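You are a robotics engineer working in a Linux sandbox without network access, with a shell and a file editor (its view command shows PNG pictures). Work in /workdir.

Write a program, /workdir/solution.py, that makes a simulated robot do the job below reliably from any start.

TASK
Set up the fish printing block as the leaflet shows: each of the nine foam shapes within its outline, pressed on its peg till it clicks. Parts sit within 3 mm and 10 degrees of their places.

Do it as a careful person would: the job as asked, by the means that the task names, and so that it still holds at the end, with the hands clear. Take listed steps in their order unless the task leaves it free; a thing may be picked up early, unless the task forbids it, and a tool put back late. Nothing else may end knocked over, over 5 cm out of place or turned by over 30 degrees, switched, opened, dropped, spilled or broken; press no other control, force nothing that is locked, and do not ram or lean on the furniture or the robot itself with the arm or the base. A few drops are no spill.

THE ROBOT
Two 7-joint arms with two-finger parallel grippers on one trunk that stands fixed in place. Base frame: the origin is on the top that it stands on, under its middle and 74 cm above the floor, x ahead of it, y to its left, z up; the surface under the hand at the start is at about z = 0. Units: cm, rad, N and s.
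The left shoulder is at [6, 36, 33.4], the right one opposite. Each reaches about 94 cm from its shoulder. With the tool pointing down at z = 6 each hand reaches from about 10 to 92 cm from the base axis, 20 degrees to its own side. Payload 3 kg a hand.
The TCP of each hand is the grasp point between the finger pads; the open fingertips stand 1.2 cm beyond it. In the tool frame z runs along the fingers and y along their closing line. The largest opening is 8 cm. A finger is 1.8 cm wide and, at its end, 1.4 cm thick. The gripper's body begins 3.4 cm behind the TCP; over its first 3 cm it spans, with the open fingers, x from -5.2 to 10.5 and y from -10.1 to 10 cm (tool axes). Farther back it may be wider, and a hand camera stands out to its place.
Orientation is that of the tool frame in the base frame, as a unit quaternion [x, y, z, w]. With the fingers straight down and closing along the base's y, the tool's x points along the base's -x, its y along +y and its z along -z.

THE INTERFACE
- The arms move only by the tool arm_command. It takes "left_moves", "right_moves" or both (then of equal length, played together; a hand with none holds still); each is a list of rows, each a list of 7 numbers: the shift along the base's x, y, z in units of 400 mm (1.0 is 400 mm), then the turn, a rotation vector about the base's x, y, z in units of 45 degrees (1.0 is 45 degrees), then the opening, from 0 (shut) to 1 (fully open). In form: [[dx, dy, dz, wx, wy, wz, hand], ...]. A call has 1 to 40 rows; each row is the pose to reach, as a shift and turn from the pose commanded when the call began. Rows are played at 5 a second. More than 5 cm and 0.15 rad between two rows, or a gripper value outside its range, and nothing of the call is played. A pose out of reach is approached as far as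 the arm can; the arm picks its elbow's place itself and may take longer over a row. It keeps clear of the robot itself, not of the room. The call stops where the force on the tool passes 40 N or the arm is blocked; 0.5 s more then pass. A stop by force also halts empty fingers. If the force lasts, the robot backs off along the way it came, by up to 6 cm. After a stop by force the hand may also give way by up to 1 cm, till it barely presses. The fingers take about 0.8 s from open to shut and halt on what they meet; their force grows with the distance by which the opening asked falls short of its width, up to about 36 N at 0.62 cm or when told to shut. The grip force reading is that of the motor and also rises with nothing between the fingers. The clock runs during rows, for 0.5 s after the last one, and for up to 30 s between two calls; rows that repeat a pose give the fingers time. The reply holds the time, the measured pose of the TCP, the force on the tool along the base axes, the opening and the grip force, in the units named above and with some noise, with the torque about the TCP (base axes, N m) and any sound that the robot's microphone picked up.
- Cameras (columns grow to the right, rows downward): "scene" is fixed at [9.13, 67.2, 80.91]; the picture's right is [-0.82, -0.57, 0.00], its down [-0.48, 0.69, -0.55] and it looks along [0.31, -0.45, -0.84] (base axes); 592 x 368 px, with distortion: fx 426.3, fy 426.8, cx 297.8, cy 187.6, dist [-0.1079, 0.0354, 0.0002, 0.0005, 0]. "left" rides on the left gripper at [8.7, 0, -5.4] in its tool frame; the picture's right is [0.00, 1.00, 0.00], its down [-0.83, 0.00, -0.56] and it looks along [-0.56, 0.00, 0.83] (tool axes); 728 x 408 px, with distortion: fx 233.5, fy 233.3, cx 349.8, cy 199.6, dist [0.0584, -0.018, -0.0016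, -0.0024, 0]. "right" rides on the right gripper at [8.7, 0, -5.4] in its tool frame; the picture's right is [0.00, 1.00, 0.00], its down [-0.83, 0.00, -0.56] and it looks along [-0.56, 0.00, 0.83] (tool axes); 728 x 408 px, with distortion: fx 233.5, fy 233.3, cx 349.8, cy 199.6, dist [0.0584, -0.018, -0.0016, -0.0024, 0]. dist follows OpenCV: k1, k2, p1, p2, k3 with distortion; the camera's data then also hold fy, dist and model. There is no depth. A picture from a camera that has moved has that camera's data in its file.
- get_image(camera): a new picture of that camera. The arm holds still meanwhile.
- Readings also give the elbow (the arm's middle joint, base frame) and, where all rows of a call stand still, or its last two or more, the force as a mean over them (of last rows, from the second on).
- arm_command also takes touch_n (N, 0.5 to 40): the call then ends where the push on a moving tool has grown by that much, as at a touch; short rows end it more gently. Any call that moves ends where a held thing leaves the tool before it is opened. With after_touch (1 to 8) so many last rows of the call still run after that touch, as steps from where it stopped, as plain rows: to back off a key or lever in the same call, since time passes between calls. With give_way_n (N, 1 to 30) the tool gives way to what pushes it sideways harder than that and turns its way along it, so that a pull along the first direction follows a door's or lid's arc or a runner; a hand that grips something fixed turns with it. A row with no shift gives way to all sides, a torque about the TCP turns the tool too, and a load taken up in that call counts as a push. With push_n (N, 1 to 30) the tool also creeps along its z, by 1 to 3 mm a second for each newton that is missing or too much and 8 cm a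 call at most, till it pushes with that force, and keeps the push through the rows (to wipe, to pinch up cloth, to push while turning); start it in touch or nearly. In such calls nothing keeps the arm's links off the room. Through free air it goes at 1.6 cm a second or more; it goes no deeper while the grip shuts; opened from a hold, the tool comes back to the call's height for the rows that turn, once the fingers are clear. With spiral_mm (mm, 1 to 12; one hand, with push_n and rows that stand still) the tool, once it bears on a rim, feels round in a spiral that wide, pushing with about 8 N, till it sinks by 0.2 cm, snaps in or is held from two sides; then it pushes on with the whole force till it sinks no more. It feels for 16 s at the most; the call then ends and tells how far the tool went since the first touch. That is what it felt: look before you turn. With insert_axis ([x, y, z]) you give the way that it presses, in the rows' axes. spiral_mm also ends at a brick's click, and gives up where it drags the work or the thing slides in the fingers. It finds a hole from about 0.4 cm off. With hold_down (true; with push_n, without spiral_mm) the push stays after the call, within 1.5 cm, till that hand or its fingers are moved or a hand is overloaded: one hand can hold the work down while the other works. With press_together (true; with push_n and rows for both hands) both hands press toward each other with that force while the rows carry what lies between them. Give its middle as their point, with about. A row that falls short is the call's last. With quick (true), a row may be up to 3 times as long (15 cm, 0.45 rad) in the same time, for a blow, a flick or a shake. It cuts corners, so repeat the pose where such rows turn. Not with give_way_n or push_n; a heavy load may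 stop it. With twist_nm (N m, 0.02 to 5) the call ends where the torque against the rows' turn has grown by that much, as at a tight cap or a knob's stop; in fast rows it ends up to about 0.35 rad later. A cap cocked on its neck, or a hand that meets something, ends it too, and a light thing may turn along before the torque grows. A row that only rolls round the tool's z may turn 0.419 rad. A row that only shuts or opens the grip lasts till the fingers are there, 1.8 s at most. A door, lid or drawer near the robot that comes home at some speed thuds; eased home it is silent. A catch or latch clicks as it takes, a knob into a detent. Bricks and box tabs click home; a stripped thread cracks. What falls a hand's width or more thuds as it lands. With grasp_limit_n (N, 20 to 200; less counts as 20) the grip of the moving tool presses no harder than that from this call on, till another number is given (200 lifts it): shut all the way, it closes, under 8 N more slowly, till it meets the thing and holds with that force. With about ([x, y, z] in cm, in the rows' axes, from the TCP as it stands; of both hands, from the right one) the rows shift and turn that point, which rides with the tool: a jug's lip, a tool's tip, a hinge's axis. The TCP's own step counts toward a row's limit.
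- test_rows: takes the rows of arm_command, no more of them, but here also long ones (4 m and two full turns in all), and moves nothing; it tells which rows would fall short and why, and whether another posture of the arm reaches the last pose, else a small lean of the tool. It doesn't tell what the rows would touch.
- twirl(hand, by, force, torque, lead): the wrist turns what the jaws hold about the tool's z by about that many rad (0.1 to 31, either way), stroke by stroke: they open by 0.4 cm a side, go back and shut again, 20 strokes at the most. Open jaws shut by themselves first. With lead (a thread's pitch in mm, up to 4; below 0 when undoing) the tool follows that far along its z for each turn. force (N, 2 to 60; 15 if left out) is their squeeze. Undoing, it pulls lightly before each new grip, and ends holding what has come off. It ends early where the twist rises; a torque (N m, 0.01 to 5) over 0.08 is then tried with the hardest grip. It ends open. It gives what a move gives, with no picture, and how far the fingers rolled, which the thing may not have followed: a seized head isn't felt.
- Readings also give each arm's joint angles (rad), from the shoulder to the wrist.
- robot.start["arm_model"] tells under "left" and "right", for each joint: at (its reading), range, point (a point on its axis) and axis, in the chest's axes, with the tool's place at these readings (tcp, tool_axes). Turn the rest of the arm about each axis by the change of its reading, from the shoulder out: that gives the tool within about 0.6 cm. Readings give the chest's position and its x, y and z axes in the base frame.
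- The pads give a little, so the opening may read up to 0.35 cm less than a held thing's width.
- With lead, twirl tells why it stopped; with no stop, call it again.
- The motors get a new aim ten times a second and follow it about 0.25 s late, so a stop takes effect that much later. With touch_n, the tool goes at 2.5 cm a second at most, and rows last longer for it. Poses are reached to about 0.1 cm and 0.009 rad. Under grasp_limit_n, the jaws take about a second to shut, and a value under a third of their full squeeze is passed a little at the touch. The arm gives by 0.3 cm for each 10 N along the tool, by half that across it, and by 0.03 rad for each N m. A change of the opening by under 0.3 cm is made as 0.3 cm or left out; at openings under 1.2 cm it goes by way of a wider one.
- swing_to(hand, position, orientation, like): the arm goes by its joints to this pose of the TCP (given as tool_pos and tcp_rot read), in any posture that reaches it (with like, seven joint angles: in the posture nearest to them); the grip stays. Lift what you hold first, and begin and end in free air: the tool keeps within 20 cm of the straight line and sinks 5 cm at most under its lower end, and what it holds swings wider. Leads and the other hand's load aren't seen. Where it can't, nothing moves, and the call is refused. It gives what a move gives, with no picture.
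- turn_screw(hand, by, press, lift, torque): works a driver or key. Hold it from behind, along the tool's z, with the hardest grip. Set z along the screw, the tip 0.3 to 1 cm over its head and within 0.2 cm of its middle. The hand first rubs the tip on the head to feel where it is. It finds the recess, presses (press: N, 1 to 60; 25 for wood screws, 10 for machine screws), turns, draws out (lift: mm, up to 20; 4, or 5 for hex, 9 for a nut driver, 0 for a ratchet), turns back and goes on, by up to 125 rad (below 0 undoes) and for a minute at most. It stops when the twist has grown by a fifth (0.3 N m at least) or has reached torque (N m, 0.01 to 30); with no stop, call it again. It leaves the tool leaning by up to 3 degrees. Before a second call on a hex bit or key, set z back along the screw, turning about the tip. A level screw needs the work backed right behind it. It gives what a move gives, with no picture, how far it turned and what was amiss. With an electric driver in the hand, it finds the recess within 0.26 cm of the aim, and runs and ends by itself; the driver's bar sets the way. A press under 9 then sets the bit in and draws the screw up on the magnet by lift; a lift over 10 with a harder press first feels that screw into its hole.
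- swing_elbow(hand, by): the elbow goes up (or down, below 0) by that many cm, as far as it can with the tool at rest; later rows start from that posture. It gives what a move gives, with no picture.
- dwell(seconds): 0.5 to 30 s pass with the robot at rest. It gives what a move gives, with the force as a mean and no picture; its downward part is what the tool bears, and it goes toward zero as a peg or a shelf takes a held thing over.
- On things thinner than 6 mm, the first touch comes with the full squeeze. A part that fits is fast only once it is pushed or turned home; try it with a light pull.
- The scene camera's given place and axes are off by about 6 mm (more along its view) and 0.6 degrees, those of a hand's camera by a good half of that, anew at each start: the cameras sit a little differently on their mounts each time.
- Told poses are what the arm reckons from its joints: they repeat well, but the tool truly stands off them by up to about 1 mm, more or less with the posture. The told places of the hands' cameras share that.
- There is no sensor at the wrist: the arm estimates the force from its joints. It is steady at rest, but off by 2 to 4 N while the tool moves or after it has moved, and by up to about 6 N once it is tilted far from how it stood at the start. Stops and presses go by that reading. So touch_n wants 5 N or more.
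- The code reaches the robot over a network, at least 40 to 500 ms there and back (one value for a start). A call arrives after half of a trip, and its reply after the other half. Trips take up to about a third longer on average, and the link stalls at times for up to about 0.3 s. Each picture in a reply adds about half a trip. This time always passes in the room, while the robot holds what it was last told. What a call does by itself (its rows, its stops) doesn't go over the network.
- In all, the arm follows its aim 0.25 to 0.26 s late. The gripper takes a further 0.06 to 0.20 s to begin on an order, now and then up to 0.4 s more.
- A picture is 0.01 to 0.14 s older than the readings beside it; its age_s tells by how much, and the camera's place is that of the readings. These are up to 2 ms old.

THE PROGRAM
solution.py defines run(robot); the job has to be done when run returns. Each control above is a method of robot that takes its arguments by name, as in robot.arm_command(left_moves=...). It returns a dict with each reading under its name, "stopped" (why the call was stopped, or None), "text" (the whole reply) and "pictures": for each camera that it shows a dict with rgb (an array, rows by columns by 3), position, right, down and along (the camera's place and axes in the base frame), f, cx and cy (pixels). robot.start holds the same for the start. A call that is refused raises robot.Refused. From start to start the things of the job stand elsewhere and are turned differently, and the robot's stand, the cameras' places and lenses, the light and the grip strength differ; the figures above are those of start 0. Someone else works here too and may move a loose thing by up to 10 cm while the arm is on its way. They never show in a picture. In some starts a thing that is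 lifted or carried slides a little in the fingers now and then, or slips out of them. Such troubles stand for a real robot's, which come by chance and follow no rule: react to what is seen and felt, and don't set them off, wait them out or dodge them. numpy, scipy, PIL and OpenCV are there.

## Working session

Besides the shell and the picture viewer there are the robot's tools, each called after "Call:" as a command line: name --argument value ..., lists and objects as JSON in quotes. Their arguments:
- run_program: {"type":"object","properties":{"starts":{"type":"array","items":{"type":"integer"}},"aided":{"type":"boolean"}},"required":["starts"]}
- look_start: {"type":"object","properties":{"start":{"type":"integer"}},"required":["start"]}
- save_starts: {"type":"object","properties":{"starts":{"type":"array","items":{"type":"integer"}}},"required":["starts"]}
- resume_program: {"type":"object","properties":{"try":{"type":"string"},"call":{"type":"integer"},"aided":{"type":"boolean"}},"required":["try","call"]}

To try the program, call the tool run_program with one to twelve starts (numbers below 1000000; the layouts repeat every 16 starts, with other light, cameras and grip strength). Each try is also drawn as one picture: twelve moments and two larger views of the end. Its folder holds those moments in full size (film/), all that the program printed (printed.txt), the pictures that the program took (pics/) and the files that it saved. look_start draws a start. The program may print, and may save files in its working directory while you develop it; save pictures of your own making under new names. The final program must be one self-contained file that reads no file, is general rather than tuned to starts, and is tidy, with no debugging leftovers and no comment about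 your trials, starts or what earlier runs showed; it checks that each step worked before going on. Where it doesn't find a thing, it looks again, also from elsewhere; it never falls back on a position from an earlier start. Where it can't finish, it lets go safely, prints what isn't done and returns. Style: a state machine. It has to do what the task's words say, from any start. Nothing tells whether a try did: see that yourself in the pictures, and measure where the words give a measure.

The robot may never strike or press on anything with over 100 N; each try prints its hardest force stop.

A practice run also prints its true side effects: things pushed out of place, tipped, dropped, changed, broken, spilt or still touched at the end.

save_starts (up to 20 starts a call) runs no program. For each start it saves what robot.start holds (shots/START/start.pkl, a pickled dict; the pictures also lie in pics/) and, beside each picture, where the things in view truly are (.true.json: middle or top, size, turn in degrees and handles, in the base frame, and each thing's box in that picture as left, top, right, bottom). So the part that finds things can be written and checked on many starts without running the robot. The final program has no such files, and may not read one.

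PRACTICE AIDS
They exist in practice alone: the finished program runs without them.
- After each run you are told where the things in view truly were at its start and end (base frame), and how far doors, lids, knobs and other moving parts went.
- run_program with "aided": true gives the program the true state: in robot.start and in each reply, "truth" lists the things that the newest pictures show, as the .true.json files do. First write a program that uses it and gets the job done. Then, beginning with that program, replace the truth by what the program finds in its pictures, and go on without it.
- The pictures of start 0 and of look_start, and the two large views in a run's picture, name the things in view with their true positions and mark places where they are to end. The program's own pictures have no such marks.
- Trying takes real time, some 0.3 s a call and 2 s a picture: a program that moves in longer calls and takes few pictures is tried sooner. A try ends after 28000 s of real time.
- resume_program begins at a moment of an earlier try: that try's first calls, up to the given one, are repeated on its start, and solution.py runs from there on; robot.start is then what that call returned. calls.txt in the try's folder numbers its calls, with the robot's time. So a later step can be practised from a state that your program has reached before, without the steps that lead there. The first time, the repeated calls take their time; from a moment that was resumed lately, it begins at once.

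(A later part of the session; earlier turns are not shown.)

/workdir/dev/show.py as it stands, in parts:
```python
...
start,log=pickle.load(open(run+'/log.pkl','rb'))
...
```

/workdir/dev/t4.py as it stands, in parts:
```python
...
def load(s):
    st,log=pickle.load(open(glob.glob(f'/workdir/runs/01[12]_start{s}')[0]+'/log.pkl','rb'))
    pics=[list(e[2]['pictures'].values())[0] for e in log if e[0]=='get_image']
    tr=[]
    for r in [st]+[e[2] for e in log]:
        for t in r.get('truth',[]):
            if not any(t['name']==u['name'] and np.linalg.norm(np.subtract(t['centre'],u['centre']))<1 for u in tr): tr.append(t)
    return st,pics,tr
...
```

```bash
cd /workdir; cat dev/p4_plan.py
```

```text
# ---------------------------------------------------------------------------------------------
# Planning
# ---------------------------------------------------------------------------------------------

STAND_BALLS = np.array([(0, 0, 3, 5.5), (2, 0, 11, 5.5), (-5, 0, 17, 5.0), (-12, 0, 25, 5.0)])
TIP_HEIGHT = 0.45
RELEASE_HEIGHT = 0.45
RELEASE_OPENING = 0.6
PICK_HOVER, PUT_HOVER = 10.0, 7.0


@dataclass(eq=False)
class Part:
    """A foam shape where it was last seen."""
    shape: Shape
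    pose: np.ndarray
    sure: bool = True

    def distance(self, other):
        return np.linalg.norm(self.pose[:2, 3] - other.pose[:2, 3])


@dataclass(eq=False)
class Grip:
    """The tool's pose in a shape's frame, and the shape's width between the pads."""
    tool: np.ndarray
    width: float
    cost: float


@dataclass(eq=False)
class Stance:
    """An arm's posture for a tool pose, and the one from which it comes down to it."""
    tool: np.ndarray
    joints: np.ndarray
    above: np.ndarray
    cost: float


@dataclass(eq=False)
class Plan:
    """How to take a part, and where to bring it: on its peg, or aside to be taken anew."""
    arm: Arm
    part: Part
    grip: Grip
    opening: float
    pick: Stance
    put: Stance
    aside: bool = False


def make_grip(shape, direction, shift, flip, lean, cost):
    line = flat_pose(yaw=np.radians(direction)) @ flat_pose(0, shift)
    rim = footprint(inverse(line), np.vstack([shape.outline, edge_samples(shape.outline, 0.1, 0.0)[0]]))
    along = rim[np.abs(rim[:, 1]) <= FINGER_WIDTH / 2, 0]
    height = TIP_HEIGHT + FINGER_REACH * np.cos(lean) + FINGER_WIDTH / 4 * abs(np.sin(lean))
    position = ((along.min() + along.max()) / 2, 0, height)
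    return Grip(line @ tool_pose(position, flip - np.pi / 2, lean), np.ptp(along), cost + 4 * abs(lean))


def firm_grips(shape, leans=(0.0,)):
    return [make_grip(shape, direction, shift, flip, lean, 0.5 * rank)
            for rank, (direction, shift) in enumerate(shape.grips) for flip in (0, np.pi) for lean in leans]


def makeshift_grips(shape):
    grips = [make_grip(shape, direction, 0.0, 0.0, lean, 2.0) for direction in range(0, 360, 20) for lean in (0.0, 0.5)]
    return [grip for grip in grips if grip.width < FULL_OPENING - 1.0]


def finger_room(tool, width, opening, obstacles):
    """How near the fingers come to any of the obstacles (polygon, top) while they open or shut."""
    lean = np.arctan2(-tool[2, 0], -tool[2, 2])
    flat = flat_pose(*tool[:2, 3], yaw=np.arctan2(-tool[0, 1], tool[1, 1]))
    tip = tool[2, 3] - FINGER_REACH * np.cos(lean) - FINGER_WIDTH / 2 * abs(np.sin(lean))
    room = 3.0
    for polygon, top in obstacles:
        height = top - tip
        if height > -0.05 and polygon_distance(polygon, tool[:2, 3]) < 10:
            half = FINGER_WIDTH / 2 + 0.1 * max(height - 1.7, 0) + max(height, 1.0) * abs(np.tan(lean))
            outer = opening / 2 + FINGER_THICKNESS + 0.72 * max(height - 1.7, 0)
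            for near, far in ((width / 2, outer), (-outer, -width / 2)):
                room = min(room, polygon_gap(footprint(flat, rectangle(-half, half, near, far)), polygon))
    return room


def ball_gap(middles, radii, other_middles, other_radii):
    squares = ((middles ** 2).sum(-1)[..., None] + (other_middles ** 2).sum(-1)[..., None, :]
               - 2 * middles @ other_middles.swapaxes(-1, -2))
    return (np.sqrt(np.maximum(squares, 0)) - radii[:, None] - other_radii).min((-1, -2))


class Table:
    """What is known of the things on the table, and the ways for the arms among them."""

    def __init__(self, arms):
        self.arms = arms
        self.leaflet = None
        self.block = None
        self.loose = []
        self.covered = []
        self.random = np.random.default_rng(0)

    def leaflet_distance(self, points):
        x, y, z = np.moveaxis(carry(inverse(self.leaflet), points), -1, 0)
        front = (LEAFLET_LEAN * z - x) / np.hypot(1, LEAFLET_LEAN)
        return np.max([front, x - LEAFLET_DEPTH, np.abs(y) - LEAFLET_WIDTH / 2, z - LEAFLET_HEIGHT], axis=0)

    def obstacles(self, but=None):
        """Outlines and tops of the low things."""
        top = self.block[2, 3]
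        things = [(footprint(part.pose, part.shape.outline), carry(part.pose, part.shape.corners)[:, 2].max())
                  for part in self.loose if part is not but]
        things.append((footprint(self.block, BOARD), top))
        peg = rectangle(*PEG_WIDTH * np.array([-0.5, 0.5, -0.5, 0.5]))
        for place in PLACES:
            outline, height = (place.outline, THICKNESS) if place in self.covered else (peg + place.peg, PEG_HEIGHT)
            things.append((footprint(self.block, outline), top + height))
        return things

    def behind_leaflet(self, eye, point):
        return self.leaflet_distance(np.linspace(eye, point, 60)).min() < 0.6

    def sightings(self, view, shape, level):
        """The loose parts of a shape that a picture shows, the best first."""
        found = []
        for patch in patches_of(view, shape):
            x, y, _ = spot = view.on_plane(patch.middle, level + THICKNESS / 2)
            raised_spot = view.on_plane(patch.middle, level + BOARD_HEIGHT + THICKNESS / 2)
            on_block = carry(inverse(self.block), raised_spot)[:2]
            placed = any(place.shape is shape and polygon_distance(place.outline, on_block) < 0 for place in self.covered)
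            within = WORK_AREA[0] < x < WORK_AREA[1] and WORK_AREA[2] < y < WORK_AREA[3]
            large = patch.area > 0.8 * view.scale_at(spot) ** 2
            if within and large and not placed and not self.behind_leaflet(view.eye, spot):
                pose = fit_lying(view, shape, patch, level + BOARD_HEIGHT * (polygon_distance(BOARD, on_block) < 0))
                found.append((silhouette_error(view, shape, pose, patch) + (not patch.whole), pose))
        return [Part(shape, pose, error < 1) for error, pose in sorted(found, key=lambda item: item[0]) if error < 6]

    def observe(self, view, level):
        """Brings the loose parts up to date with a picture."""
        loose = []
        for shape in SHAPES:
            count = sum(place.shape is shape and place not in self.covered for place in PLACES)
            seen = self.sightings(view, shape, level) if count else []
            known = sorted((part for part in self.loose if part.shape is shape),
                           key=lambda part: -min((part.distance(other) for other in seen), default=0))
            kept = []
            for part in sorted(seen + known, key=lambda part: not part.sure):
                if all(part.distance(other) > 2.4 for other in kept):
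                    kept.append(part)
            loose += kept[:count]
        self.loose = loose

    def clearance(self, arm, joints, travelling=False, other_parked=False, low_things=True):
        """How far an arm keeps from the robot and the room, in a posture or an array of them."""
        balls = arm.chain.balls(joints)
        other = next(other for other in self.arms if other is not arm)
        fixed = np.vstack([other.chain.balls(other.rest if other_parked else other.joints), STAND_BALLS[:, :3]])
        moving, radii = balls[..., LOWER_ARM, :], RADII[LOWER_ARM]
        bottoms = moving[..., 2] - radii
        gaps = [ball_gap(moving, radii, fixed, np.r_[RADII, STAND_BALLS[:, 3]]),
                ball_gap(balls[..., WRIST_AND_HAND, :], RADII[WRIST_AND_HAND], balls[..., UPPER_ARM, :], RADII[UPPER_ARM])]
        if self.leaflet is None:
            gaps.append(bottoms.min(-1) - LEAFLET_HEIGHT)
        else:
            gaps.append((self.leaflet_distance(moving) - radii).min(-1) - 1.0)
        if travelling:
            gaps.append(bottoms.min(-1) - BOARD_HEIGHT - THICKNESS - 1.0)
        elif low_things and self.block is not None:
            over_block = polygon_distance(footprint(self.block, BOARD), moving) < 1.5
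            gaps.append(5 * (bottoms - THICKNESS - BOARD_HEIGHT * over_block)[..., :-1].min(-1))
        return np.min(gaps, axis=0)

    def stance(self, arm, tool, rise=0.0):
        """The best posture for a tool pose that the arm can also leave straight upward, or None."""
        postures = arm.chain.postures(tool)
        if len(postures) == 0:
            return None
        clearances = self.clearance(arm, postures, other_parked=True)
        costs = arm.chain.awkwardness(postures) + 0.3 * np.maximum(3 - clearances, 0) ** 2
        for index in [index for index in np.argsort(costs) if clearances[index] > 0.3][:4]:
            above = arm.chain.follow(postures[index], raised(tool, rise))
            if above is not None:
                way = np.linspace(postures[index], above, 4)
                if self.clearance(arm, way, other_parked=True).min() > 0.3:
                    return Stance(tool, postures[index], above, costs[index])
        return None

    def route(self, arm, goal):
        """Postures between which the arm can swing freely to the goal, or None."""
        start = arm.joints
        at_start, at_goal = self.clearance(arm, np.array([start, goal]), travelling=True) - 0.3

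        def free(first, last):
            way = np.linspace(*np.broadcast_arrays(first, last), 20)
            need = np.minimum(at_start + 3 * np.abs(way - start)[..., :6].max(-1),
                              at_goal + 3 * np.abs(way - goal)[..., :6].max(-1))
            return (self.clearance(arm, way, travelling=True) >= np.minimum(need, 3.0)).all(0)

        if free(start, goal):
            return [goal]
        for spread in (0.15, 0.3, 0.5, 0.8, 0.8):
            shares = self.random.uniform(0.1, 0.9, (120, 1))
            vias = start + shares * (goal - start) + self.random.normal(0, spread, (120, 7))
            vias = vias[(arm.chain.leeway(vias) > 1) & (self.clearance(arm, vias, travelling=True) > 3)]
            vias = vias[free(start, vias) & free(vias, goal)] if len(vias) else vias
            if len(vias):
                return [vias[(np.linalg.norm(vias - start, axis=1) + np.linalg.norm(vias - goal, axis=1)).argmin()], goal]
        return None

    def opening_for(self, part, grip, tool):
        """The opening that leaves the fingers the most room on both sides, and that room."""
        obstacles = self.obstacles(but=part)
        openings = np.minimum(grip.width + np.array([2.4, 1.6, 1.1, 0.7]), FULL_OPENING)
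        rooms = [min((opening - grip.width) / 2, finger_room(tool, grip.width, opening, obstacles))
                 for opening in openings]
        return openings[np.argmax(rooms)], max(rooms)

    def picks(self, arm, part, grip):
        """The ways to take a part with a grip: (cost, opening, stance)."""
        for turn in part.shape.turns:
            tool = part.pose @ flat_pose(yaw=turn) @ grip.tool
            opening, room = self.opening_for(part, grip, tool)
            stance = self.stance(arm, tool, PICK_HOVER) if room > 0.15 and not arm.balks_at(tool) else None
            if stance:
                yield stance.cost + grip.cost + 3 * max(0.8 - room, 0), opening, stance

    def puts(self, arm, place, grip):
        """The ways to set a part on its peg with a grip: (cost, stance)."""
        neighbours = [(footprint(self.block, other.outline), self.block[2, 3] + THICKNESS) for other in self.covered]
        for turn in place.shape.turns:
            tool = self.block @ place.pose @ flat_pose(z=RELEASE_HEIGHT, yaw=turn) @ grip.tool
            room = finger_room(tool, grip.width, grip.width + RELEASE_OPENING, neighbours)
            stance = self.stance(arm, tool, PUT_HOVER) if room > 0.1 and not arm.balks_at(tool) else None
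            if stance:
                yield stance.cost + 2 * max(0.8 - room, 0), stance

    def direct_plan(self, part, place, arms):
        """The cost of the best plan that brings a part straight to its peg, and that plan."""
        best = (np.inf, None)
        for arm in arms:
            for grip in firm_grips(part.shape):
                puts = list(self.puts(arm, place, grip))
                for pick_cost, opening, pick in self.picks(arm, part, grip) if puts else ():
                    for put_cost, put in puts:
                        cost = pick_cost + put_cost + 0.15 * np.linalg.norm(pick.joints - put.joints)
                        cost += 0.3 * np.linalg.norm(arm.pose[:3, 3] - pick.tool[:3, 3]) / 50
                        if cost < best[0]:
                            best = (cost, Plan(arm, part, grip, opening, pick, put))
        return best

    def free_spots(self, part, near):
        """Bare places within both arms' reach, the best first."""
        spots = np.array([(x, y) for x in np.arange(20.0, 54, 3) for y in np.arange(-30.0, 31, 3)])
        room = np.min([polygon_distance(polygon, spots) for polygon, _ in self.obstacles(but=part)]
                      + [self.leaflet_distance(at_height(spots, 0.0)) - 4], axis=0)
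        reach = np.array([np.linalg.norm(spots - arm.chain.shoulder[:2], axis=1) for arm in self.arms])
        costs = (4 * np.maximum(8.5 - room, 0) + 2 * np.maximum(np.abs(reach - 54) - 19, 0).sum(0)
                 + 0.2 * np.linalg.norm(spots - near[:2], axis=1))
        return [spots[index] for index in np.argsort(costs) if room[index] > 5.0]

    def put_aside(self, arm, part, grip, start, place=None):
        """A stance to lay a part on the bare table, turned so that it can go to its place from there."""
        height = self.block[2, 3] - BOARD_HEIGHT
        for spot in self.free_spots(part, start.tool[:3, 3])[:40:4]:
            poses = [flat_pose(*spot, height, yaw) for yaw in np.arange(8) * np.pi / 4]
            stances = [self.stance(arm, pose @ grip.tool, PICK_HOVER) for pose in poses
                       if self.opening_for(part, grip, pose @ grip.tool)[1] > 0.5]
            stances = sorted(filter(None, stances), key=lambda s: s.cost + 0.3 * np.linalg.norm(s.joints - start.joints))
            for stance in stances:
                if place is None:
                    return stance
                before, part.pose = part.pose, stance.tool @ inverse(grip.tool)
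                cost, _ = self.direct_plan(part, place, self.arms)
                part.pose = before
                if cost < 6:
                    return stance
        return None

    def aside_plan(self, part, place=None):
        """The cost of the best plan that moves a part to a better spot, and that plan."""
        for grips in (firm_grips(part.shape, (0.0, 0.3, 0.55, -0.2)), makeshift_grips(part.shape)):
            options = [(cost, arm, grip, opening, pick) for arm in self.arms for grip in grips
                       for cost, opening, pick in self.picks(arm, part, grip)]
            for cost, arm, grip, opening, pick in sorted(options, key=lambda option: option[0])[:3]:
                put = self.put_aside(arm, part, grip, pick, place)
                if put:
                    return cost, Plan(arm, part, grip, opening, pick, put, aside=True)
        return np.inf, None
```

```bash
cd /workdir; cat dev/p5_job.py
```

```text
# ---------------------------------------------------------------------------------------------
# The job
# ---------------------------------------------------------------------------------------------

LYING = (1.0, 1.0, 0, 0, 0, 0.2)
IN_HAND = (0.3, 0.3, 0, 0, 0, 0.1)
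ON_PEG = (0.3, 0.3, 0, 0.03, 0.03, 0.1)
BLOCK_DRIFT = (0.5, 0.5, 0.03, 0.001, 0.001, 0.02)
CALIBRATION_VIEWS = [(21, 0, 34), (17, -60, 10), (17, 60, 10), (16, 0, 0)]
SURVEY_VIEWS = [((48, 14), 50, 0), ((28, 18), 48, 34)]
FURTHER_VIEWS = [((45, 35), 45, 15), ((25, 0), 42, 34), ((52, 0), 45, 10), ((30, 45), 42, 34), ((62, 38), 40, 20)]
MOST_SETBACKS = 12


class Job:
    """A state machine: each state is a method that returns the next state."""

    def __init__(self, robot):
        self.link = Link(robot)
        self.arms = [Arm(self.link, side) for side in ("left", "right")]
        self.table = Table(self.arms)
        self.to_do = list(PLACES)
        self.left_out = []
        self.setbacks = 0
        self.plan = None
        self.held = None
        self.goal = None

    def run(self):
        state = self.clear_hands
        while state:
            self.note(state.__name__)
            try:
                state = state()
            except Setback as setback:
                self.note(f"Setback in {state.__name__}: {setback}")
                self.setbacks += 1
                state = self.recover if self.table.block is not None and state != self.finish else None

    def note(self, text):
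        print(f"{self.link.readings['t']:6.1f} {text}")

    @property
    def place(self):
        return self.to_do[0]

    # Moving about

    def checked(self, reply):
        if reply["stopped"]:
            raise Setback(reply["stopped"])
        return reply

    def reach(self, tool, **options):
        """Moves in a straight line, and makes sure that the tool arrives."""
        self.checked(self.arm.move(tool, **options))
        if not self.arm.is_at(tool):
            raise Setback("the arm fell short")

    def travel(self, goal):
        """Swings to a posture, in short legs along a free route."""
        route = self.table.route(self.arm, goal)
        if route is None:
            raise Setback("no free way")
        for end in route:
            legs = int(np.max(np.abs(end - self.arm.joints) / (1.2, 1.0, 1.2, 1.0, 1.2, 1.2, 2.5))) + 1
            for joints in np.linspace(self.arm.joints, end, legs + 1)[1:]:
                self.checked(self.arm.swing(joints))

    def glide(self, goal):
        """Carries a part level and gently to a posture's pose where the way allows it; else swings there."""
        arm = self.arm
        way = np.linspace(arm.joints, goal, 121)
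        poses = arm.chain.forward(way)[0]
        poses[:, 2, 3] = np.linspace(poses[0, 2, 3], poses[-1, 2, 3], len(way))
        clearances = self.table.clearance(arm, way, low_things=False)
        if clearances.min() > min(2.0, clearances[0] - 0.3, clearances[-1] - 0.3) and poses[:, 2, 2].max() < -0.8:
            poses[:, :3, 3] += np.linspace(arm.pose[:3, 3] - poses[0, :3, 3], np.zeros(3), len(way))
            steps = [max(np.linalg.norm(b[:3, 3] - a[:3, 3]) / 3.0, np.linalg.norm(turn_of(inverse(a) @ b)) / 0.1)
                     for a, b in zip(poses, poses[1:])]
            marks = np.searchsorted(np.cumsum(steps), np.arange(1, sum(steps))) + 1
            rows = poses[np.r_[marks, len(way) - 1]]
            for stretch in np.array_split(rows, len(rows) // 22 + 1):
                self.checked(arm.play([arm.twist_to(pose) for pose in stretch]))
                if not arm.is_at(stretch[-1], 1.0, 0.05):
                    break
        if not arm.is_at(arm.chain.forward(goal)[0]) or np.abs(arm.joints - goal).max() > 0.6:
            self.travel(goal)

    def park(self):
        if np.abs(self.arm.joints - self.arm.rest).max() > 0.3:
            self.travel(self.arm.rest)

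    def use(self, arm):
        if arm is not self.arm:
            self.park()
            self.arm = arm
        if self.table.block is not None:
            self.table.block[2, 3] = arm.level + BOARD_HEIGHT

    def look_at(self, point, distance, yaw=0.0, tilt=CAMERA_TILT):
        """A picture of a point from about the given side, or None if the arm cannot look there."""
        away = unit(np.r_[point[:2] - self.arm.chain.shoulder[:2], 0])
        for shift, turn in ((0, 0), (0, 0.4), (0, -0.4), (4, 0), (-4, 0), (4, 0.5), (4, -0.5), (8, 0), (-8, 0), (14, 0)):
            stance = self.table.stance(self.arm, viewing_pose(point + shift * away, distance, yaw + turn, tilt))
            if stance and stance.cost < 2.0:
                try:
                    self.travel(stance.joints)
                except Setback as setback:
                    self.note(f"No view from there: {setback}")
                    continue
                return self.arm.look()
        return None

    def overview(self, spot, distance, tilt):
        return self.look_at(np.array([spot[0], spot[1] * self.arm.outward, 0.0]), distance, tilt=np.radians(tilt))

    # Keeping track of the block and the held part

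    def track_block(self, view, pose, reach=1.5):
        marks = BlockMarks(self.table.covered)
        tracked = marks.track(view, pose, BLOCK_DRIFT)
        return marks.track(view, marks.search(view, pose, reach, 0.06)[1], BLOCK_DRIFT) if tracked is None else tracked

    def fit_held(self, view):
        """Measures anew where the part sits in the hand. Gives how far it is from where it was."""
        expected = self.arm.pose @ self.held
        pose, share = fit_edges(view, self.place.shape, expected, IN_HAND)
        shift = np.linalg.norm(pose[:3, 3] - expected[:3, 3])
        self.note(f"held: share {share:.2f} shift {(inverse(expected) @ pose)[:2, 3].round(2)}")
        if share < 0.45:
            return np.inf
        self.held = inverse(self.arm.pose) @ pose
        return shift

    # States: getting ready

    def clear_hands(self):
        for arm in self.arms:
            arm.move(raised(flat_pose(-3) @ arm.pose, max(LEAFLET_HEIGHT + 11 - arm.pose[2, 3], 0)))
        self.use(self.arms[1])
        return self.survey

    def survey(self):
        self.views = {arm: [] for arm in self.arms}
        block = None
        for viewpoints in [SURVEY_VIEWS] + [[viewpoint] for viewpoint in FURTHER_VIEWS]:
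            for arm in self.arms[::-1]:
                self.use(arm)
                self.views[arm] += filter(None, (self.overview(*viewpoint) for viewpoint in viewpoints))
            views = [view for arm in self.arms for view in self.views[arm]]
            self.table.leaflet = find_leaflet([view for view in views if view.pose[0, 2] > 0.3])
            block = next((pose for pose in map(find_block, views[::-1]) if pose is not None), None)
            if self.table.leaflet is not None and block is not None:
                self.table.block = block
                return self.calibrate
        self.note("The block or the leaflet was not found.")
        return self.finish

    def calibrate(self):
        marks = BlockMarks()
        for arm in self.arms:
            self.use(arm)
            arm.table_tint = np.mean([view.table_tint for view in self.views[arm]], axis=0)
            views, poses = [], []
            for distance, yaw, tilt in CALIBRATION_VIEWS:
                view = self.look_at(self.table.block[:3, 3], distance, np.radians(yaw), np.radians(tilt))
                if view:
                    _, pose = max((marks.search(view, self.table.block @ flat_pose(yaw=turn), 2.0, 0.06)
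                                   for turn in (0, np.pi)), key=lambda result: result[0])
                    pose = marks.track(view, pose, (1, 1, 1, 0.01, 0.01, 0.05))
                    if pose is not None:
                        views.append(view)
                        poses.append(pose)
            if len(views) < 3:
                raise Setback("the block did not show well enough")
            arm.mount, self.table.block, misfit = calibrate(views, poses, marks)
            arm.level = self.table.block[2, 3] - BOARD_HEIGHT
            self.note(f"mount {arm.mount[:3, 3].round(2)} level {arm.level:.2f} misfit {misfit:.2f} views {len(views)}")
            for view in self.views[arm] + views:
                view.pose = view.told @ arm.mount
                self.table.observe(view, arm.level)
        return self.choose

    # States: fetching a part

    def choose(self):
        if self.to_do and self.setbacks > MOST_SETBACKS:
            self.left_out.append(self.to_do.pop(0))
            self.setbacks = 0
        if not self.to_do:
            return self.inspect
        parts = [part for part in self.table.loose if part.shape is self.place.shape]
        if not parts:
            return self.search
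        cost, plan = min((self.table.direct_plan(part, self.place, self.arms) for part in parts), key=lambda item: item[0])
        if cost > 4.5:
            aside_cost, aside = min((self.table.aside_plan(part, self.place) for part in parts), key=lambda item: item[0])
            plan = aside if aside_cost + 3 < cost else plan
        if plan is None:
            raise Setback(f"no way to take the {self.place.shape.name}")
        self.plan = plan
        self.note(f"{self.place.shape.name}: {plan.arm.side} cost {cost:.1f} aside {plan.aside} at {plan.part.pose[:2, 3].round(1)}")
        return self.approach

    def search(self):
        for viewpoint in SURVEY_VIEWS[::-1] + FURTHER_VIEWS:
            for arm in sorted(self.arms, key=lambda arm: arm is not self.arm):
                self.use(arm)
                view = self.overview(*viewpoint)
                if view:
                    self.table.observe(view, arm.level)
                if any(part.shape is self.place.shape for part in self.table.loose):
                    return self.choose
        self.setbacks = MOST_SETBACKS
        raise Setback(f"the {self.place.shape.name} is nowhere to be seen")

    def approach(self):
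        plan, shape = self.plan, self.plan.part.shape
        self.use(plan.arm)
        try:
            self.travel(plan.pick.above)
        except Setback:
            self.arm.unreached.append(plan.pick.tool)
            raise
        if self.arm.opening < plan.opening - 0.3:
            self.arm.set_opening(FULL_OPENING)
        view = self.arm.look()
        self.table.loose.remove(plan.part)
        self.table.observe(view, self.arm.level)
        part = min((part for part in self.table.loose if part.shape is shape), key=plan.part.distance, default=None)
        if part is None or part.distance(plan.part) > 2.0:
            raise Setback(f"the {shape.name} is no longer where it was")
        pose, share = fit_edges(view, shape, part.pose, LYING)
        self.note(f"lying: sure {part.sure} share {share:.2f}")
        if not part.sure or share < 0.5:
            raise Setback(f"the {shape.name} does not lie as expected")
        part.pose = shape.turned_like(pose, plan.pick.tool @ inverse(plan.grip.tool))
        tool = part.pose @ plan.grip.tool
        plan.opening, room = self.table.opening_for(part, plan.grip, tool)
        joints = self.arm.chain.follow(plan.pick.joints, tool)
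        if not poses_agree(tool, plan.pick.tool, 2.0, 0.3) or room < 0.1 or joints is None or self.table.clearance(self.arm, joints) < 0:
            raise Setback(f"the {shape.name} needs another grip")
        plan.part, plan.pick.tool = part, tool
        return self.grasp

    def grasp(self):
        arm, plan = self.arm, self.plan
        arm.asked_opening = plan.opening
        self.reach(raised(plan.pick.tool, 3.2))
        self.reach(plan.pick.tool, step=0.8, touch_n=10)
        arm.set_opening(0.0)
        if abs(arm.opening - plan.grip.width) > 0.5:
            raise Setback(f"the fingers shut to {arm.opening:.1f} cm, not {plan.grip.width:.1f}")
        self.held = inverse(arm.pose) @ plan.part.pose
        if self.fit_held(arm.look()) > 0.4:
            self.held = None
            raise Setback("the part does not sit well between the fingers")
        self.table.loose.remove(plan.part)
        return self.carry

    def carry(self):
        self.reach(raised(self.plan.pick.tool, PICK_HOVER), step=2.0)
        self.glide(self.plan.put.above)
        return self.set_down if self.plan.aside else self.align

    def set_down(self):
        arm, plan = self.arm, self.plan
        self.reach(raised(plan.put.tool, 1.5))
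        arm.move(plan.put.tool, step=0.5, touch_n=7)
        arm.set_opening(min(arm.opening + 1.2, FULL_OPENING))
        self.table.loose.append(Part(plan.part.shape, flat_pose(*(arm.pose @ self.held)[:2, 3], arm.level, yaw_of(arm.pose @ self.held))))
        self.held = None
        self.reach(raised(plan.put.tool, PICK_HOVER))
        return self.choose

    # States: fitting a part

    def tool_over_peg(self, height):
        return raised(self.goal, height) @ inverse(self.held)

    def align(self):
        arm, shape = self.arm, self.place.shape
        for height in (1.5, 1.2):
            view = arm.look()
            block = self.track_block(view, self.table.block)
            if block is None:
                raise Setback("the block is not where it was")
            self.note(f"block moved {(inverse(self.table.block) @ block)[:3, 3].round(2)}")
            self.table.block = block
            if self.fit_held(view) > 0.3:
                raise Setback("the part has slid in the fingers")
            self.goal = shape.turned_like(flat_pose(*(block @ self.place.pose)[:3, 3], yaw_of(block)), arm.pose @ self.held)
            if arm.pose[2, 3] > self.tool_over_peg(3.5)[2, 3]:
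                self.reach(self.tool_over_peg(3.0))
            self.reach(self.tool_over_peg(height), step=0.5)
        return self.lower

    def lower(self):
        arm = self.arm
        self.checked(arm.move(self.tool_over_peg(RELEASE_HEIGHT), step=0.15))
        offset = (inverse(self.goal) @ arm.pose @ self.held)[:3, 3]
        self.note(f"lowered {offset.round(2)} push {arm.push:.1f}")
        if offset[2] > PEG_HEIGHT - 0.12:
            raise Setback("the part does not go on its peg")
        arm.set_opening(arm.opening + RELEASE_OPENING)
        self.held = None
        self.reach(raised(arm.pose, 2.0), step=1.0)
        return self.check_seat

    def check_seat(self):
        arm = self.arm
        arm.asked_opening = FULL_OPENING
        self.reach(raised(arm.pose, 4.0))
        pose, share = fit_edges(arm.look(), self.place.shape, raised(self.goal, 0.15), ON_PEG)
        between = inverse(self.goal) @ pose
        self.note(f"seat: share {share:.2f} {between[:2, 3].round(2)} {np.degrees(turn_of(between)).round(1)}")
        if share < 0.4 or np.linalg.norm(between[:2, 3]) > 0.5 or abs(yaw_of(between)) > 0.17:
            raise Setback("the part is not on its peg")
        return self.press

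    def press(self):
        arm = self.arm
        top = arm.pose
        top[:3, 3] = self.goal[:3, 3] + (0, 0, THICKNESS + FINGER_REACH)
        arm.asked_opening = 0.0
        self.reach(raised(top, 2.0), step=0.7)
        arm.move(top, step=0.3, touch_n=10)
        if arm.pose[2, 3] - top[2, 3] > PEG_HEIGHT - 0.12:
            raise Setback("the part stands on top of its peg")
        clicked = False
        for _ in range(10):
            reply = arm.play([np.array([0, 0, -0.2, 0, 0, 0])])
            clicked = "heard" in reply
            if clicked or reply["stopped"] or arm.push > 32:
                break
        self.note(f"pressed: {reply.get('heard')} push {arm.push:.1f} height {arm.pose[2, 3] - top[2, 3]:.2f}")
        arm.move(raised(arm.pose, 1.5), step=0.5)
        arm.asked_opening = FULL_OPENING
        arm.rise_to(top[2, 3] + PUT_HOVER)
        self.table.covered.append(self.to_do.pop(0))
        self.setbacks = 0
        return self.choose

    # States: setbacks and the end

    def recover(self):
        arm = self.arm
        if self.held is not None and arm.opening > 1.0:
            return self.finish
        self.held = None
        arm.set_opening(min(max(arm.opening, 0) + 1.0, FULL_OPENING))
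        arm.rise_to(12.0)
        return self.choose

    def inspect(self):
        view = self.look_at(self.table.block[:3, 3], 22)
        return self.finish

    def finish(self):
        self.park()
        self.note(f"Not done: {[place.shape.name for place in self.left_out + self.to_do]}")


def run(robot):
    Job(robot).run()
```

```bash
cd /workdir; ls runs; ls runs/013_start3 runs/013_start3/film; cat runs/013_start3/printed.txt; cat dev/rec.py dev/show.py
```

```text
002_start3
003_start3
004_start2
005_start2
006_start2
007_start2
008_start2
009_start2
010_start2
011_start16
011_start17
011_start18
011_start19
011_start20
011_start21
011_start22
011_start23
012_start24
012_start25
012_start26
012_start27
012_start28
012_start29
012_start30
012_start31
013_start2
013_start3
runs/013_start3:
calls.txt
film
film.png
log.pkl
pics
printed.txt
solution.py

runs/013_start3/film:
00_0s.png
01_20s.png
02_39s.png
03_58s.png
04_75s.png
05_93s.png
06_104s.png
07_128s.png
08_152s.png
09_180s.png
10_211s.png
11_243s.png
   0.0 clear_hands
   4.7 survey
  16.5 calibrate
  28.3 mount [0.02 0.03 0.16] level 0.11 misfit 0.12 views 4
  45.4 mount [ 0.65 -0.02 -0.22] level -0.03 misfit 0.11 views 4
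  45.4 choose
  45.4 head: right cost 0.3 aside False at [ 39.5 -21.1]
  45.4 approach
  48.1 lying: sure True share 1.00
  48.1 grasp
  53.0 held: share 0.79 shift [-0.04 -0.06]
  53.0 carry
  57.8 align
  57.8 block moved [-0.   -0.02 -0.  ]
  57.8 held: share 0.89 shift [-0.02 -0.01]
  60.6 block moved [-0.02  0.02  0.01]
  60.6 held: share 0.94 shift [0.03 0.1 ]
  61.7 lower
  63.6 lowered [-0.   -0.03  0.44] push 1.2
  65.9 check_seat
  67.0 seat: share 0.95 [-0.02 -0.16] [-2.4 -0.2 -0.3]
  67.0 press
   54 arm_c r t 73.7 [37.71, 6.78, 5.55] F [-1.8, -3.4, 17.6] op 0.0 23.2 {'heard': 'snap'}
  73.7 pressed: snap push 17.6 height 0.08
  76.4 choose
  76.4 tail: right cost 0.3 aside False at [20.9 10.8]
  76.4 approach
  79.3 lying: sure True share 0.99
  79.3 grasp
  84.8 held: share 0.77 shift [ 0.03 -0.04]
  84.8 carry
  91.2 align
  91.2 block moved [-0.   -0.    0.01]
  91.2 held: share 0.79 shift [-0.06  0.11]
  94.2 block moved [ 0.01  0.02 -0.02]
  94.2 held: share 0.75 shift [ 0.02 -0.06]
  95.3 lower
  97.0 lowered [-0.01  0.03  0.63] push 5.4
  99.3 check_seat
 100.4 seat: share 0.93 [-0.06 -0.1 ] [-1.2  0.5  0.1]
 100.4 press
   79 arm_c r t 106.9 [35.95, -7.57, 5.53] F [-5.6, -5.5, 24.7] op 0.0 21.8 {'heard': 'snap'}
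 106.9 pressed: snap push 24.7 height 0.06
 109.7 choose
 109.7 yellow stripe: right cost 0.5 aside False at [39.2 24.7]
 109.7 approach
 115.6 lying: sure True share 0.93
 115.6 grasp
 121.1 held: share 0.88 shift [-0.   -0.04]
 121.1 carry
 128.1 align
 128.1 block moved [-0.03 -0.02 -0.  ]
 128.1 held: share 0.83 shift [ 0.08 -0.08]
 130.9 block moved [-0.02  0.02 -0.01]
 130.9 held: share 0.82 shift [-0.05 -0.02]
 132.1 lower
 133.9 lowered [ 0.04 -0.01  0.61] push 8.2
 136.7 check_seat
 137.7 seat: share 0.96 [ 0.03 -0.05] [-1.7  1.1  2.6]
 137.7 press
   105 arm_c r t 144.5 [37.32, 3.67, 5.53] F [-3.4, -3.6, 20.1] op 0.0 21.2 {'heard': 'snap'}
 144.5 pressed: snap push 20.1 height 0.08
 147.2 choose
 147.2 red stripe: left cost 0.7 aside False at [ 20.7 -21.3]
 147.2 approach
 156.6 lying: sure True share 0.95
 156.6 grasp
 162.1 held: share 0.74 shift [-0.02 -0.08]
 162.1 carry
 166.9 align
 166.9 block moved [-0.02 -0.17  0.  ]
 166.9 held: share 0.91 shift [-0.    0.02]
 169.5 block moved [-0.02 -0.03 -0.01]
 169.5 held: share 0.63 shift [-0.04 -0.03]
 170.7 lower
 172.3 lowered [-0.04  0.02  0.64] push 5.7
 175.1 check_seat
 176.1 seat: share 0.70 [ 0.07 -0.02] [-1.4 -4.8 -1.1]
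 176.1 press
   134 arm_c l t 183.5 [36.75, 0.66, 5.51] F [-5.1, 4.9, 19.6] op 0.0 20.6 {'heard': 'snap'}
 183.5 pressed: snap push 19.6 height -0.09
 186.3 choose
 186.3 green stripe: left cost 1.4 aside False at [20.2 -9.8]
 186.3 approach
 188.1 lying: sure True share 0.90
 188.1 grasp
 193.5 held: share 0.92 shift [ 0.02 -0.06]
 193.5 carry
 197.5 align
 197.5 block moved [ 0.04 -0.02 -0.03]
 197.5 held: share 0.90 shift [-0.06 -0.03]
 200.1 block moved [-0.02 -0.    0.03]
 200.1 held: share 0.91 shift [0.01 0.01]
 201.3 lower
 203.1 lowered [0.03 0.03 0.64] push 5.9
 206.1 check_seat
 207.1 seat: share 0.73 [0.02 0.03] [ 0.1 -1.9  0.1]
 207.1 press
   161 arm_c l t 215.6 [36.4, -3.04, 5.51] F [-6.0, 5.4, 22.9] op 0.0 23.3 {'heard': 'snap'}
 215.6 pressed: snap push 22.9 height -0.09
 218.3 choose
 218.3 small fin: left cost 1.4 aside False at [47.8 37. ]
 218.3 approach
 221.0 lying: sure True share 1.00
 221.0 grasp
 226.0 held: share 0.85 shift [ 0.07 -0.05]
 226.0 carry
 231.4 align
 231.4 block moved [-0.    0.07 -0.04]
 231.4 held: share 0.80 shift [-0.1   0.03]
 234.3 block moved [-0.01  0.04 -0.01]
 234.3 held: share 0.78 shift [0.02 0.01]
 235.5 lower
 237.3 lowered [ 0.03 -0.    0.68] push 6.3
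 237.3 Setback in lower: the part does not go on its peg
 237.3 recover
 237.3 finish
 242.4 Not done: ['small fin', 'large fin', 'bubble', 'bubble']
import pickle, numpy as np
class Rec:
    """Wraps the robot, records everything."""
    def __init__(s, robot, verbose=False):
        s.r = robot; s.start = robot.start; s.Refused = robot.Refused; s.log = []; s.verbose = verbose; s.last = robot.start; s.truth = {}; s.note(robot.start); s.n = 0
    def note(s, r):
        for t in r.get('truth', []): s.truth[t['name']] = t
    def __getattr__(s, name):
        def f(**kw):
            try: r = getattr(s.r, name)(**kw)
            except s.Refused as e:
                print('   REFUSED', name, e); raise
            s.note(r); s.n += 1
            s.log.append((name, kw, r))
            if name == 'get_image' and s.verbose: print('   pic', len(s.log) - 1)
            if name not in ('get_image', 'test_rows'):
                h = kw.get('hand') or ('left' if 'left_moves' in kw else 'right')
                extra = {k: (v[:70] if isinstance(v, str) else v) for k, v in r.items() if k not in s.start and 'allow' not in k and 'mean force' not in k}
                if s.verbose or extra: print('  ', len(s.log) - 1, name[:5], h[0], 't', r['t'], r[h + '_tool_pos'], 'F', r[h + '_ft_force'], 'op', r[h + '_opening'], r[h + '_grip_force'], extra or '')
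            return r
        return f
    def save(s):
        pickle.dump((s.start, s.log), open('log.pkl', 'wb'))
import sys,pickle,cv2,numpy as np
# show.py run idx[:cx,cy,half] ...
run=sys.argv[1]
import glob
run=glob.glob(f'/workdir/runs/{run}*')[0]
start,log=pickle.load(open(run+'/log.pkl','rb'))
ims=[]
for a in sys.argv[2:]:
    i,*crop=a.split(':'); p=list(log[int(i)][2]['pictures'].values())[0]; im=p['rgb'][:,:,::-1].copy()
    if crop:
        cx,cy,h=map(float,crop[0].split(',')); S=240/h
        im=cv2.warpAffine(im,np.array([[S,0,240-S*cx],[0,S,180-S*cy]]),(480,360),flags=cv2.INTER_CUBIC)
    else: im=cv2.copyMakeBorder(cv2.resize(im,(480,269),interpolation=cv2.INTER_AREA),0,91 if any(':' in x for x in sys.argv[2:]) else 0,0,0,0)
    im=cv2.convertScaleAbs(im,alpha=min(2,110/im[:269].mean())); im=cv2.rotate(im,cv2.ROTATE_180); cv2.putText(im,i,(4,16),0,0.6,(0,255,255),2); ims.append(im)
n=min(3,len(ims))
while len(ims)%n: ims.append(ims[0]*0)
cv2.imwrite('/workdir/pics/a.png',np.vstack([np.hstack(ims[k:k+n]) for k in range(0,len(ims),n)]))
```

View /workdir/runs/013_start3/film.png

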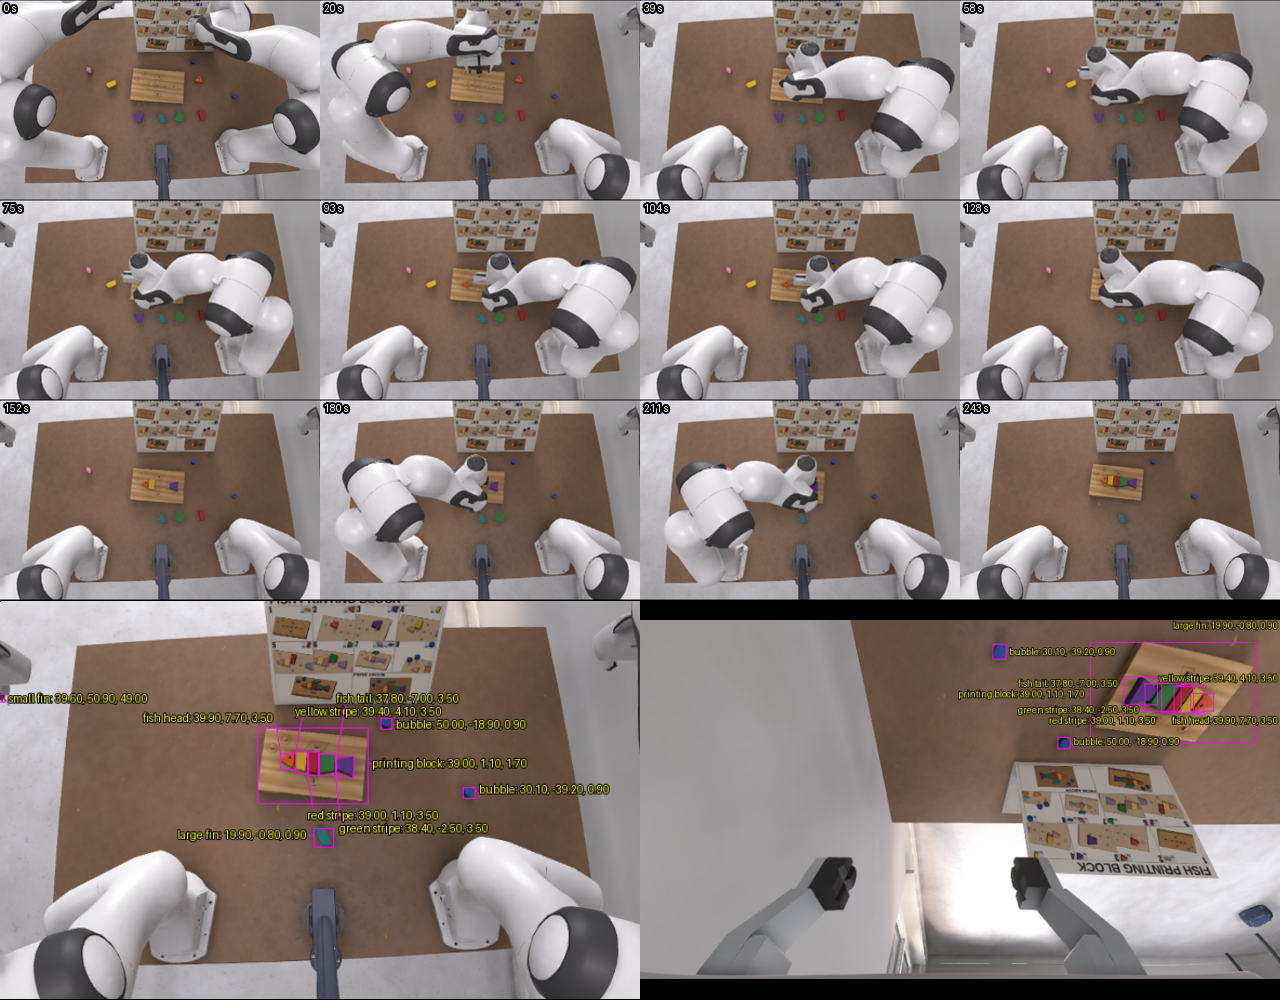

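```bash
cd /workdir; sed -n '/green/,$p' runs/013_start2/printed.txt; tail -32 runs/013_start2/calls.txt | cut -c1-150; python - <<'E'
import pickle
s,l=pickle.load(open('/workdir/runs/013_start2/log.pkl','rb'))
for i,(n,k,r) in enumerate(l):
    if i>len(l)-30: print(i,n,r['t'],r['right_tool_pos'],r['left_tool_pos'],r['right_opening'],r['left_opening'], [ (t['name'],{a:b for a,b in t.items() if a not in('name','box','size')}) for t in r.get('truth',[]) if 'green' in t['name'] or 'block' in t['name']] if n=='get_image' else '')
E
```

```text
 224.6 green stripe: left cost 1.5 aside False at [18.5  0.6]
 224.6 approach
 227.1 lying: sure True share 0.74
 227.1 grasp
 232.3 held: share 0.63 shift [-0.01  0.05]
 232.3 carry
   167 arm_c l t 235.5 [23.35, -0.72, 11.75] F [-0.8, -0.8, -0.2] op 0.0 25.2 {'heard': 'thud', 'stopped in row 4 (left hand)': 'the held thing left the tool; the commanded pose is now the measured o'}
 235.5 Setback in carry: stopped in row 4 (left hand): the held thing left the tool; the commanded pose is now the measured one
 235.5 recover
 237.6 choose
 237.6 search
 241.9 choose
 241.9 green stripe: left cost 1.6 aside False at [20.9 -1.9]
 241.9 approach
 248.3 lying: sure True share 0.79
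 248.3 grasp
 253.8 held: share 0.63 shift [-0.05  0.05]
 253.8 carry
 258.6 align
 258.6 block moved [ 0.02  0.03 -0.01]
 258.6 held: share 0.80 shift [ 0.08 -0.08]
 261.3 block moved [-0.01  0.   -0.  ]
 261.3 held: share 0.56 shift [-0.13  0.01]
 262.3 lower
 264.1 lowered [-0.02 -0.    0.78] push 9.3
 264.1 Setback in lower: the part does not go on its peg
 264.1 recover
 264.1 finish
 268.1 Not done: ['green stripe', 'small fin', 'large fin', 'bubble', 'bubble']
160 224.6 s arm_command
161 227.1 s swing_to
162 227.2 s get_image
163 228.5 s arm_command
164 230.4 s arm_command
165 232.3 s arm_command
166 232.4 s get_image
167 234.2 s arm_command
168 235.5 s arm_command
169 236.8 s arm_command
170 237.6 s arm_command
171 239.8 s swing_to
172 241.9 s swing_to
173 242.1 s get_image
174 244.4 s swing_to
175 246.5 s swing_to
176 248.3 s arm_command
177 248.4 s get_image
178 250.0 s arm_command
179 251.9 s arm_command
180 253.8 s arm_command
181 253.9 s get_image
182 255.6 s arm_command
183 258.6 s arm_command
184 258.7 s get_image
185 259.9 s arm_command
186 261.3 s arm_command
187 261.4 s get_image
188 262.3 s arm_command
189 264.1 s arm_command
190 266.1 s swing_to
191 268.1 s swing_to
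162 arm_command 228.5 [39.0, -50.98, 49.99] [19.71, 0.48, 4.95] 7.99 7.96 
163 arm_command 230.4 [39.0, -50.97, 49.99] [19.71, 0.56, 1.75] 7.99 7.96 
164 arm_command 232.3 [39.01, -50.97, 49.98] [19.71, 0.56, 1.76] 7.99 5.29 Traceback (most recent call last):
  File "<stdin>", line 4, in <module>
KeyError: 't'
```

```bash
cd /workdir; python dev/show.py 013_start2 180:350,250,70 183:350,250,70 186:350,250,70 165:350,250,70 176 186; python - <<'E'
import pickle
s,l=pickle.load(open('/workdir/runs/013_start2/log.pkl','rb'))
print(l[186][2].keys()); print(l[186][2]['text'][:1500])
for i in (176,180,183,186):
    print(i,[ {a:b for a,b in t.items() if a not in('box','size')} for t in l[i][2].get('truth',[]) if 'green' in t['name'] or 'block' in t['name']])
for i in range(177,190):
    r=l[i][2]; print(i,l[i][0],r.get('left_tool_pos'),r.get('left_tcp_rot'),r.get('left_opening'),r.get('left_ft_force'))
E
```

```text
dict_keys(['stopped', 'text', 'taken', 'truth', 'pictures'])
taken
176 [{'name': 'printing block', 'centre': [38.2, 1.3, 1.7], 'yaw': -86.0, 'tilt': 0, 'foot_top_z': [0.0, 3.4]}, {'name': 'green stripe', 'centre': [20.9, -1.7, 0.9], 'yaw': -155.0, 'tilt': 0, 'foot_top_z': [0.0, 1.7]}, {'name': 'printing block leaflet', 'centre': [66.6, 5.8, 13.3], 'yaw': -94.0, 'tilt': 0, 'foot_top_z': [0.0, 26.5]}]
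180 [{'name': 'printing block', 'centre': [38.2, 1.3, 1.7], 'yaw': -86.0, 'tilt': 0, 'foot_top_z': [0.0, 3.4]}, {'name': 'green stripe', 'centre': [21.0, -1.8, 0.9], 'yaw': -155.0, 'tilt': 0, 'foot_top_z': [0.0, 1.7]}, {'name': 'printing block leaflet', 'centre': [66.6, 5.8, 13.3], 'yaw': -94.0, 'tilt': 0, 'foot_top_z': [0.0, 26.5]}]
183 [{'name': 'printing block', 'centre': [38.2, 1.3, 1.7], 'yaw': -86.0, 'tilt': 0, 'foot_top_z': [0.0, 3.4]}, {'name': 'green stripe', 'centre': [38.3, -2.4, 10.8], 'yaw': -87.0, 'tilt': 1, 'foot_top_z': [10.0, 11.7]}, {'name': 'printing block leaflet', 'centre': [66.6, 5.8, 13.3], 'yaw': -94.0, 'tilt': 0, 'foot_top_z': [0.0, 26.5]}]
186 [{'name': 'printing block', 'centre': [38.2, 1.3, 1.7], 'yaw': -86.0, 'tilt': 0, 'foot_top_z': [0.0, 3.4]}, {'name': 'green stripe', 'centre': [38.4, -2.4, 4.9], 'yaw': -86.0, 'tilt': 0, 'foot_top_z': [4.0, 5.7]}, {'name': 'printing block leaflet', 'centre': [66.6, 5.8, 13.3], 'yaw': -94.0, 'tilt': 0, 'foot_top_z': [0.0, 26.5]}]
177 arm_command [22.19, -1.16, 4.91] [0.976, 0.218, 0.0, -0.003] 7.99 [1.4, -1.4, 0.3]
178 arm_command [22.29, -1.25, 1.8] [0.975, 0.223, 0.001, 0.001] 7.99 [1.0, 0.1, 0.1]
179 arm_command [22.3, -1.19, 1.77] [0.975, 0.222, -0.002, 0.001] 5.29 [0.9, -0.4, 0.0]
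180 get_image None None None None
181 arm_command [22.26, -1.15, 11.73] [0.976, 0.22, 0.001, 0.001] 5.29 [1.6, -1.0, -0.5]
182 arm_command [38.24, -1.05, 11.75] [0.686, 0.728, 0.002, -0.002] 5.29 [0.4, -1.3, -0.6]
183 get_image None None None None
184 arm_command [38.38, -1.01, 7.48] [0.676, 0.737, 0.001, 0.002] 5.29 [0.0, -1.0, -0.7]
185 arm_command [38.38, -1.0, 5.79] [0.676, 0.737, -0.005, 0.003] 5.29 [1.0, -1.1, 0.4]
186 get_image None None None None
187 arm_command [38.4, -1.14, 5.58] [0.688, 0.725, 0.001, 0.002] 5.29 [0.7, -0.6, 0.7]
188 arm_command [38.4, -1.11, 5.13] [0.688, 0.725, 0.0, 0.002] 5.29 [-1.5, 1.2, 9.3]
189 swing_to [54.1, 24.11, 28.74] [0.379, 0.925, -0.032, 0.006] 5.29 [2.4, -1.4, -1.7]
```

View /workdir/pics/a.png

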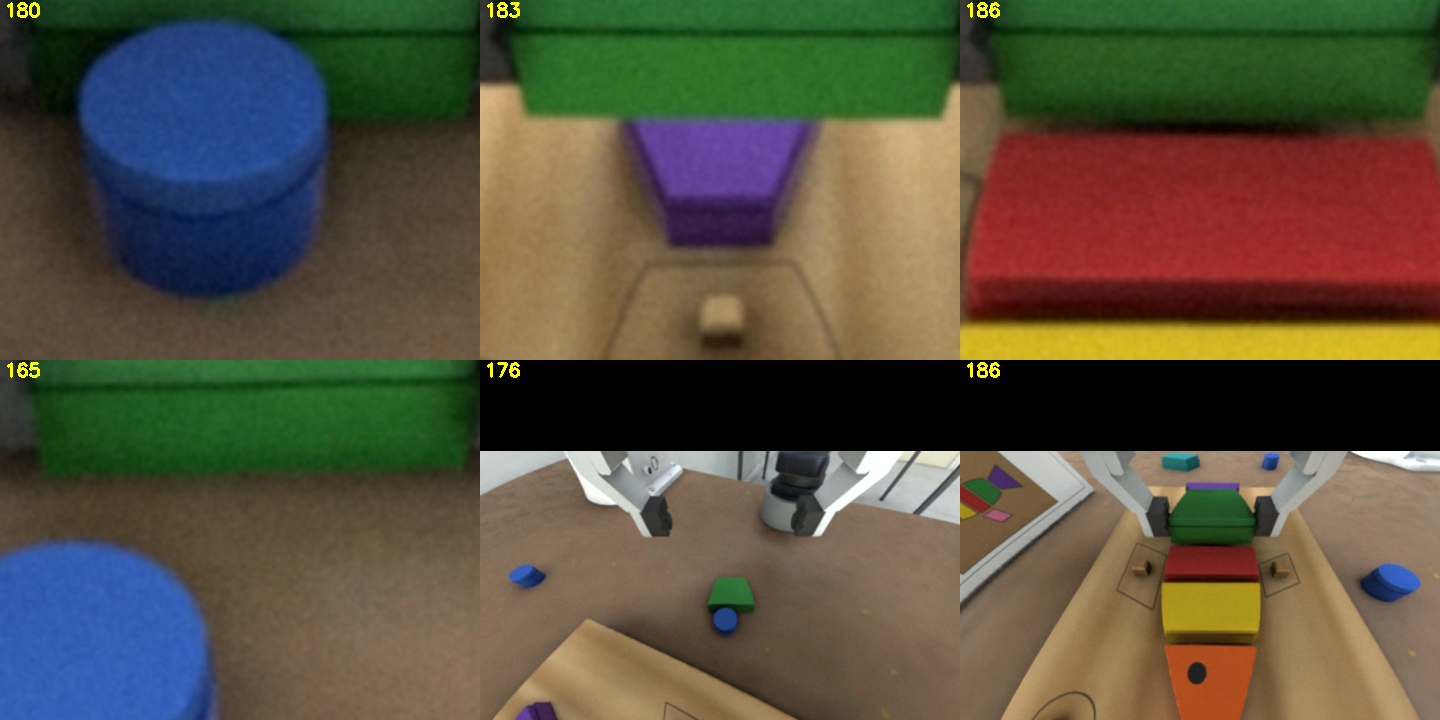

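```bash
cd /workdir; cp solution.py dev/wrapper.py; cat > solution.py <<'E'
def run(robot):
    def show(r):
        print({k:v for k,v in r.items() if k not in ('pictures','text','truth') and not k.startswith('right') and 'chest' not in k and 'joint' not in k})
        print([t for t in r.get('truth',[]) if 'green' in t['name'] or t['name']=='printing block'])
    show(robot.start)
    r=robot.arm_command(left_moves=[[0,0,0.3/40,0,0,0,0]]); show(r)
    r=robot.arm_command(left_moves=[[0,0,0,0,0,0,0]]*3,push_n=9,spiral_mm=3); show(r); print(r['text'])
    show(robot.get_image(camera='left'))
    r=robot.arm_command(left_moves=[[0,0,0,0,0,0,5.9/8]]*2); show(r)
    r=robot.arm_command(left_moves=[[0,0,2/40,0,0,0,5.9/8],[0,0,5/40,0,0,0,5.9/8]]); show(r)
    show(robot.get_image(camera='left'))
E
```

```text
(no output)
```

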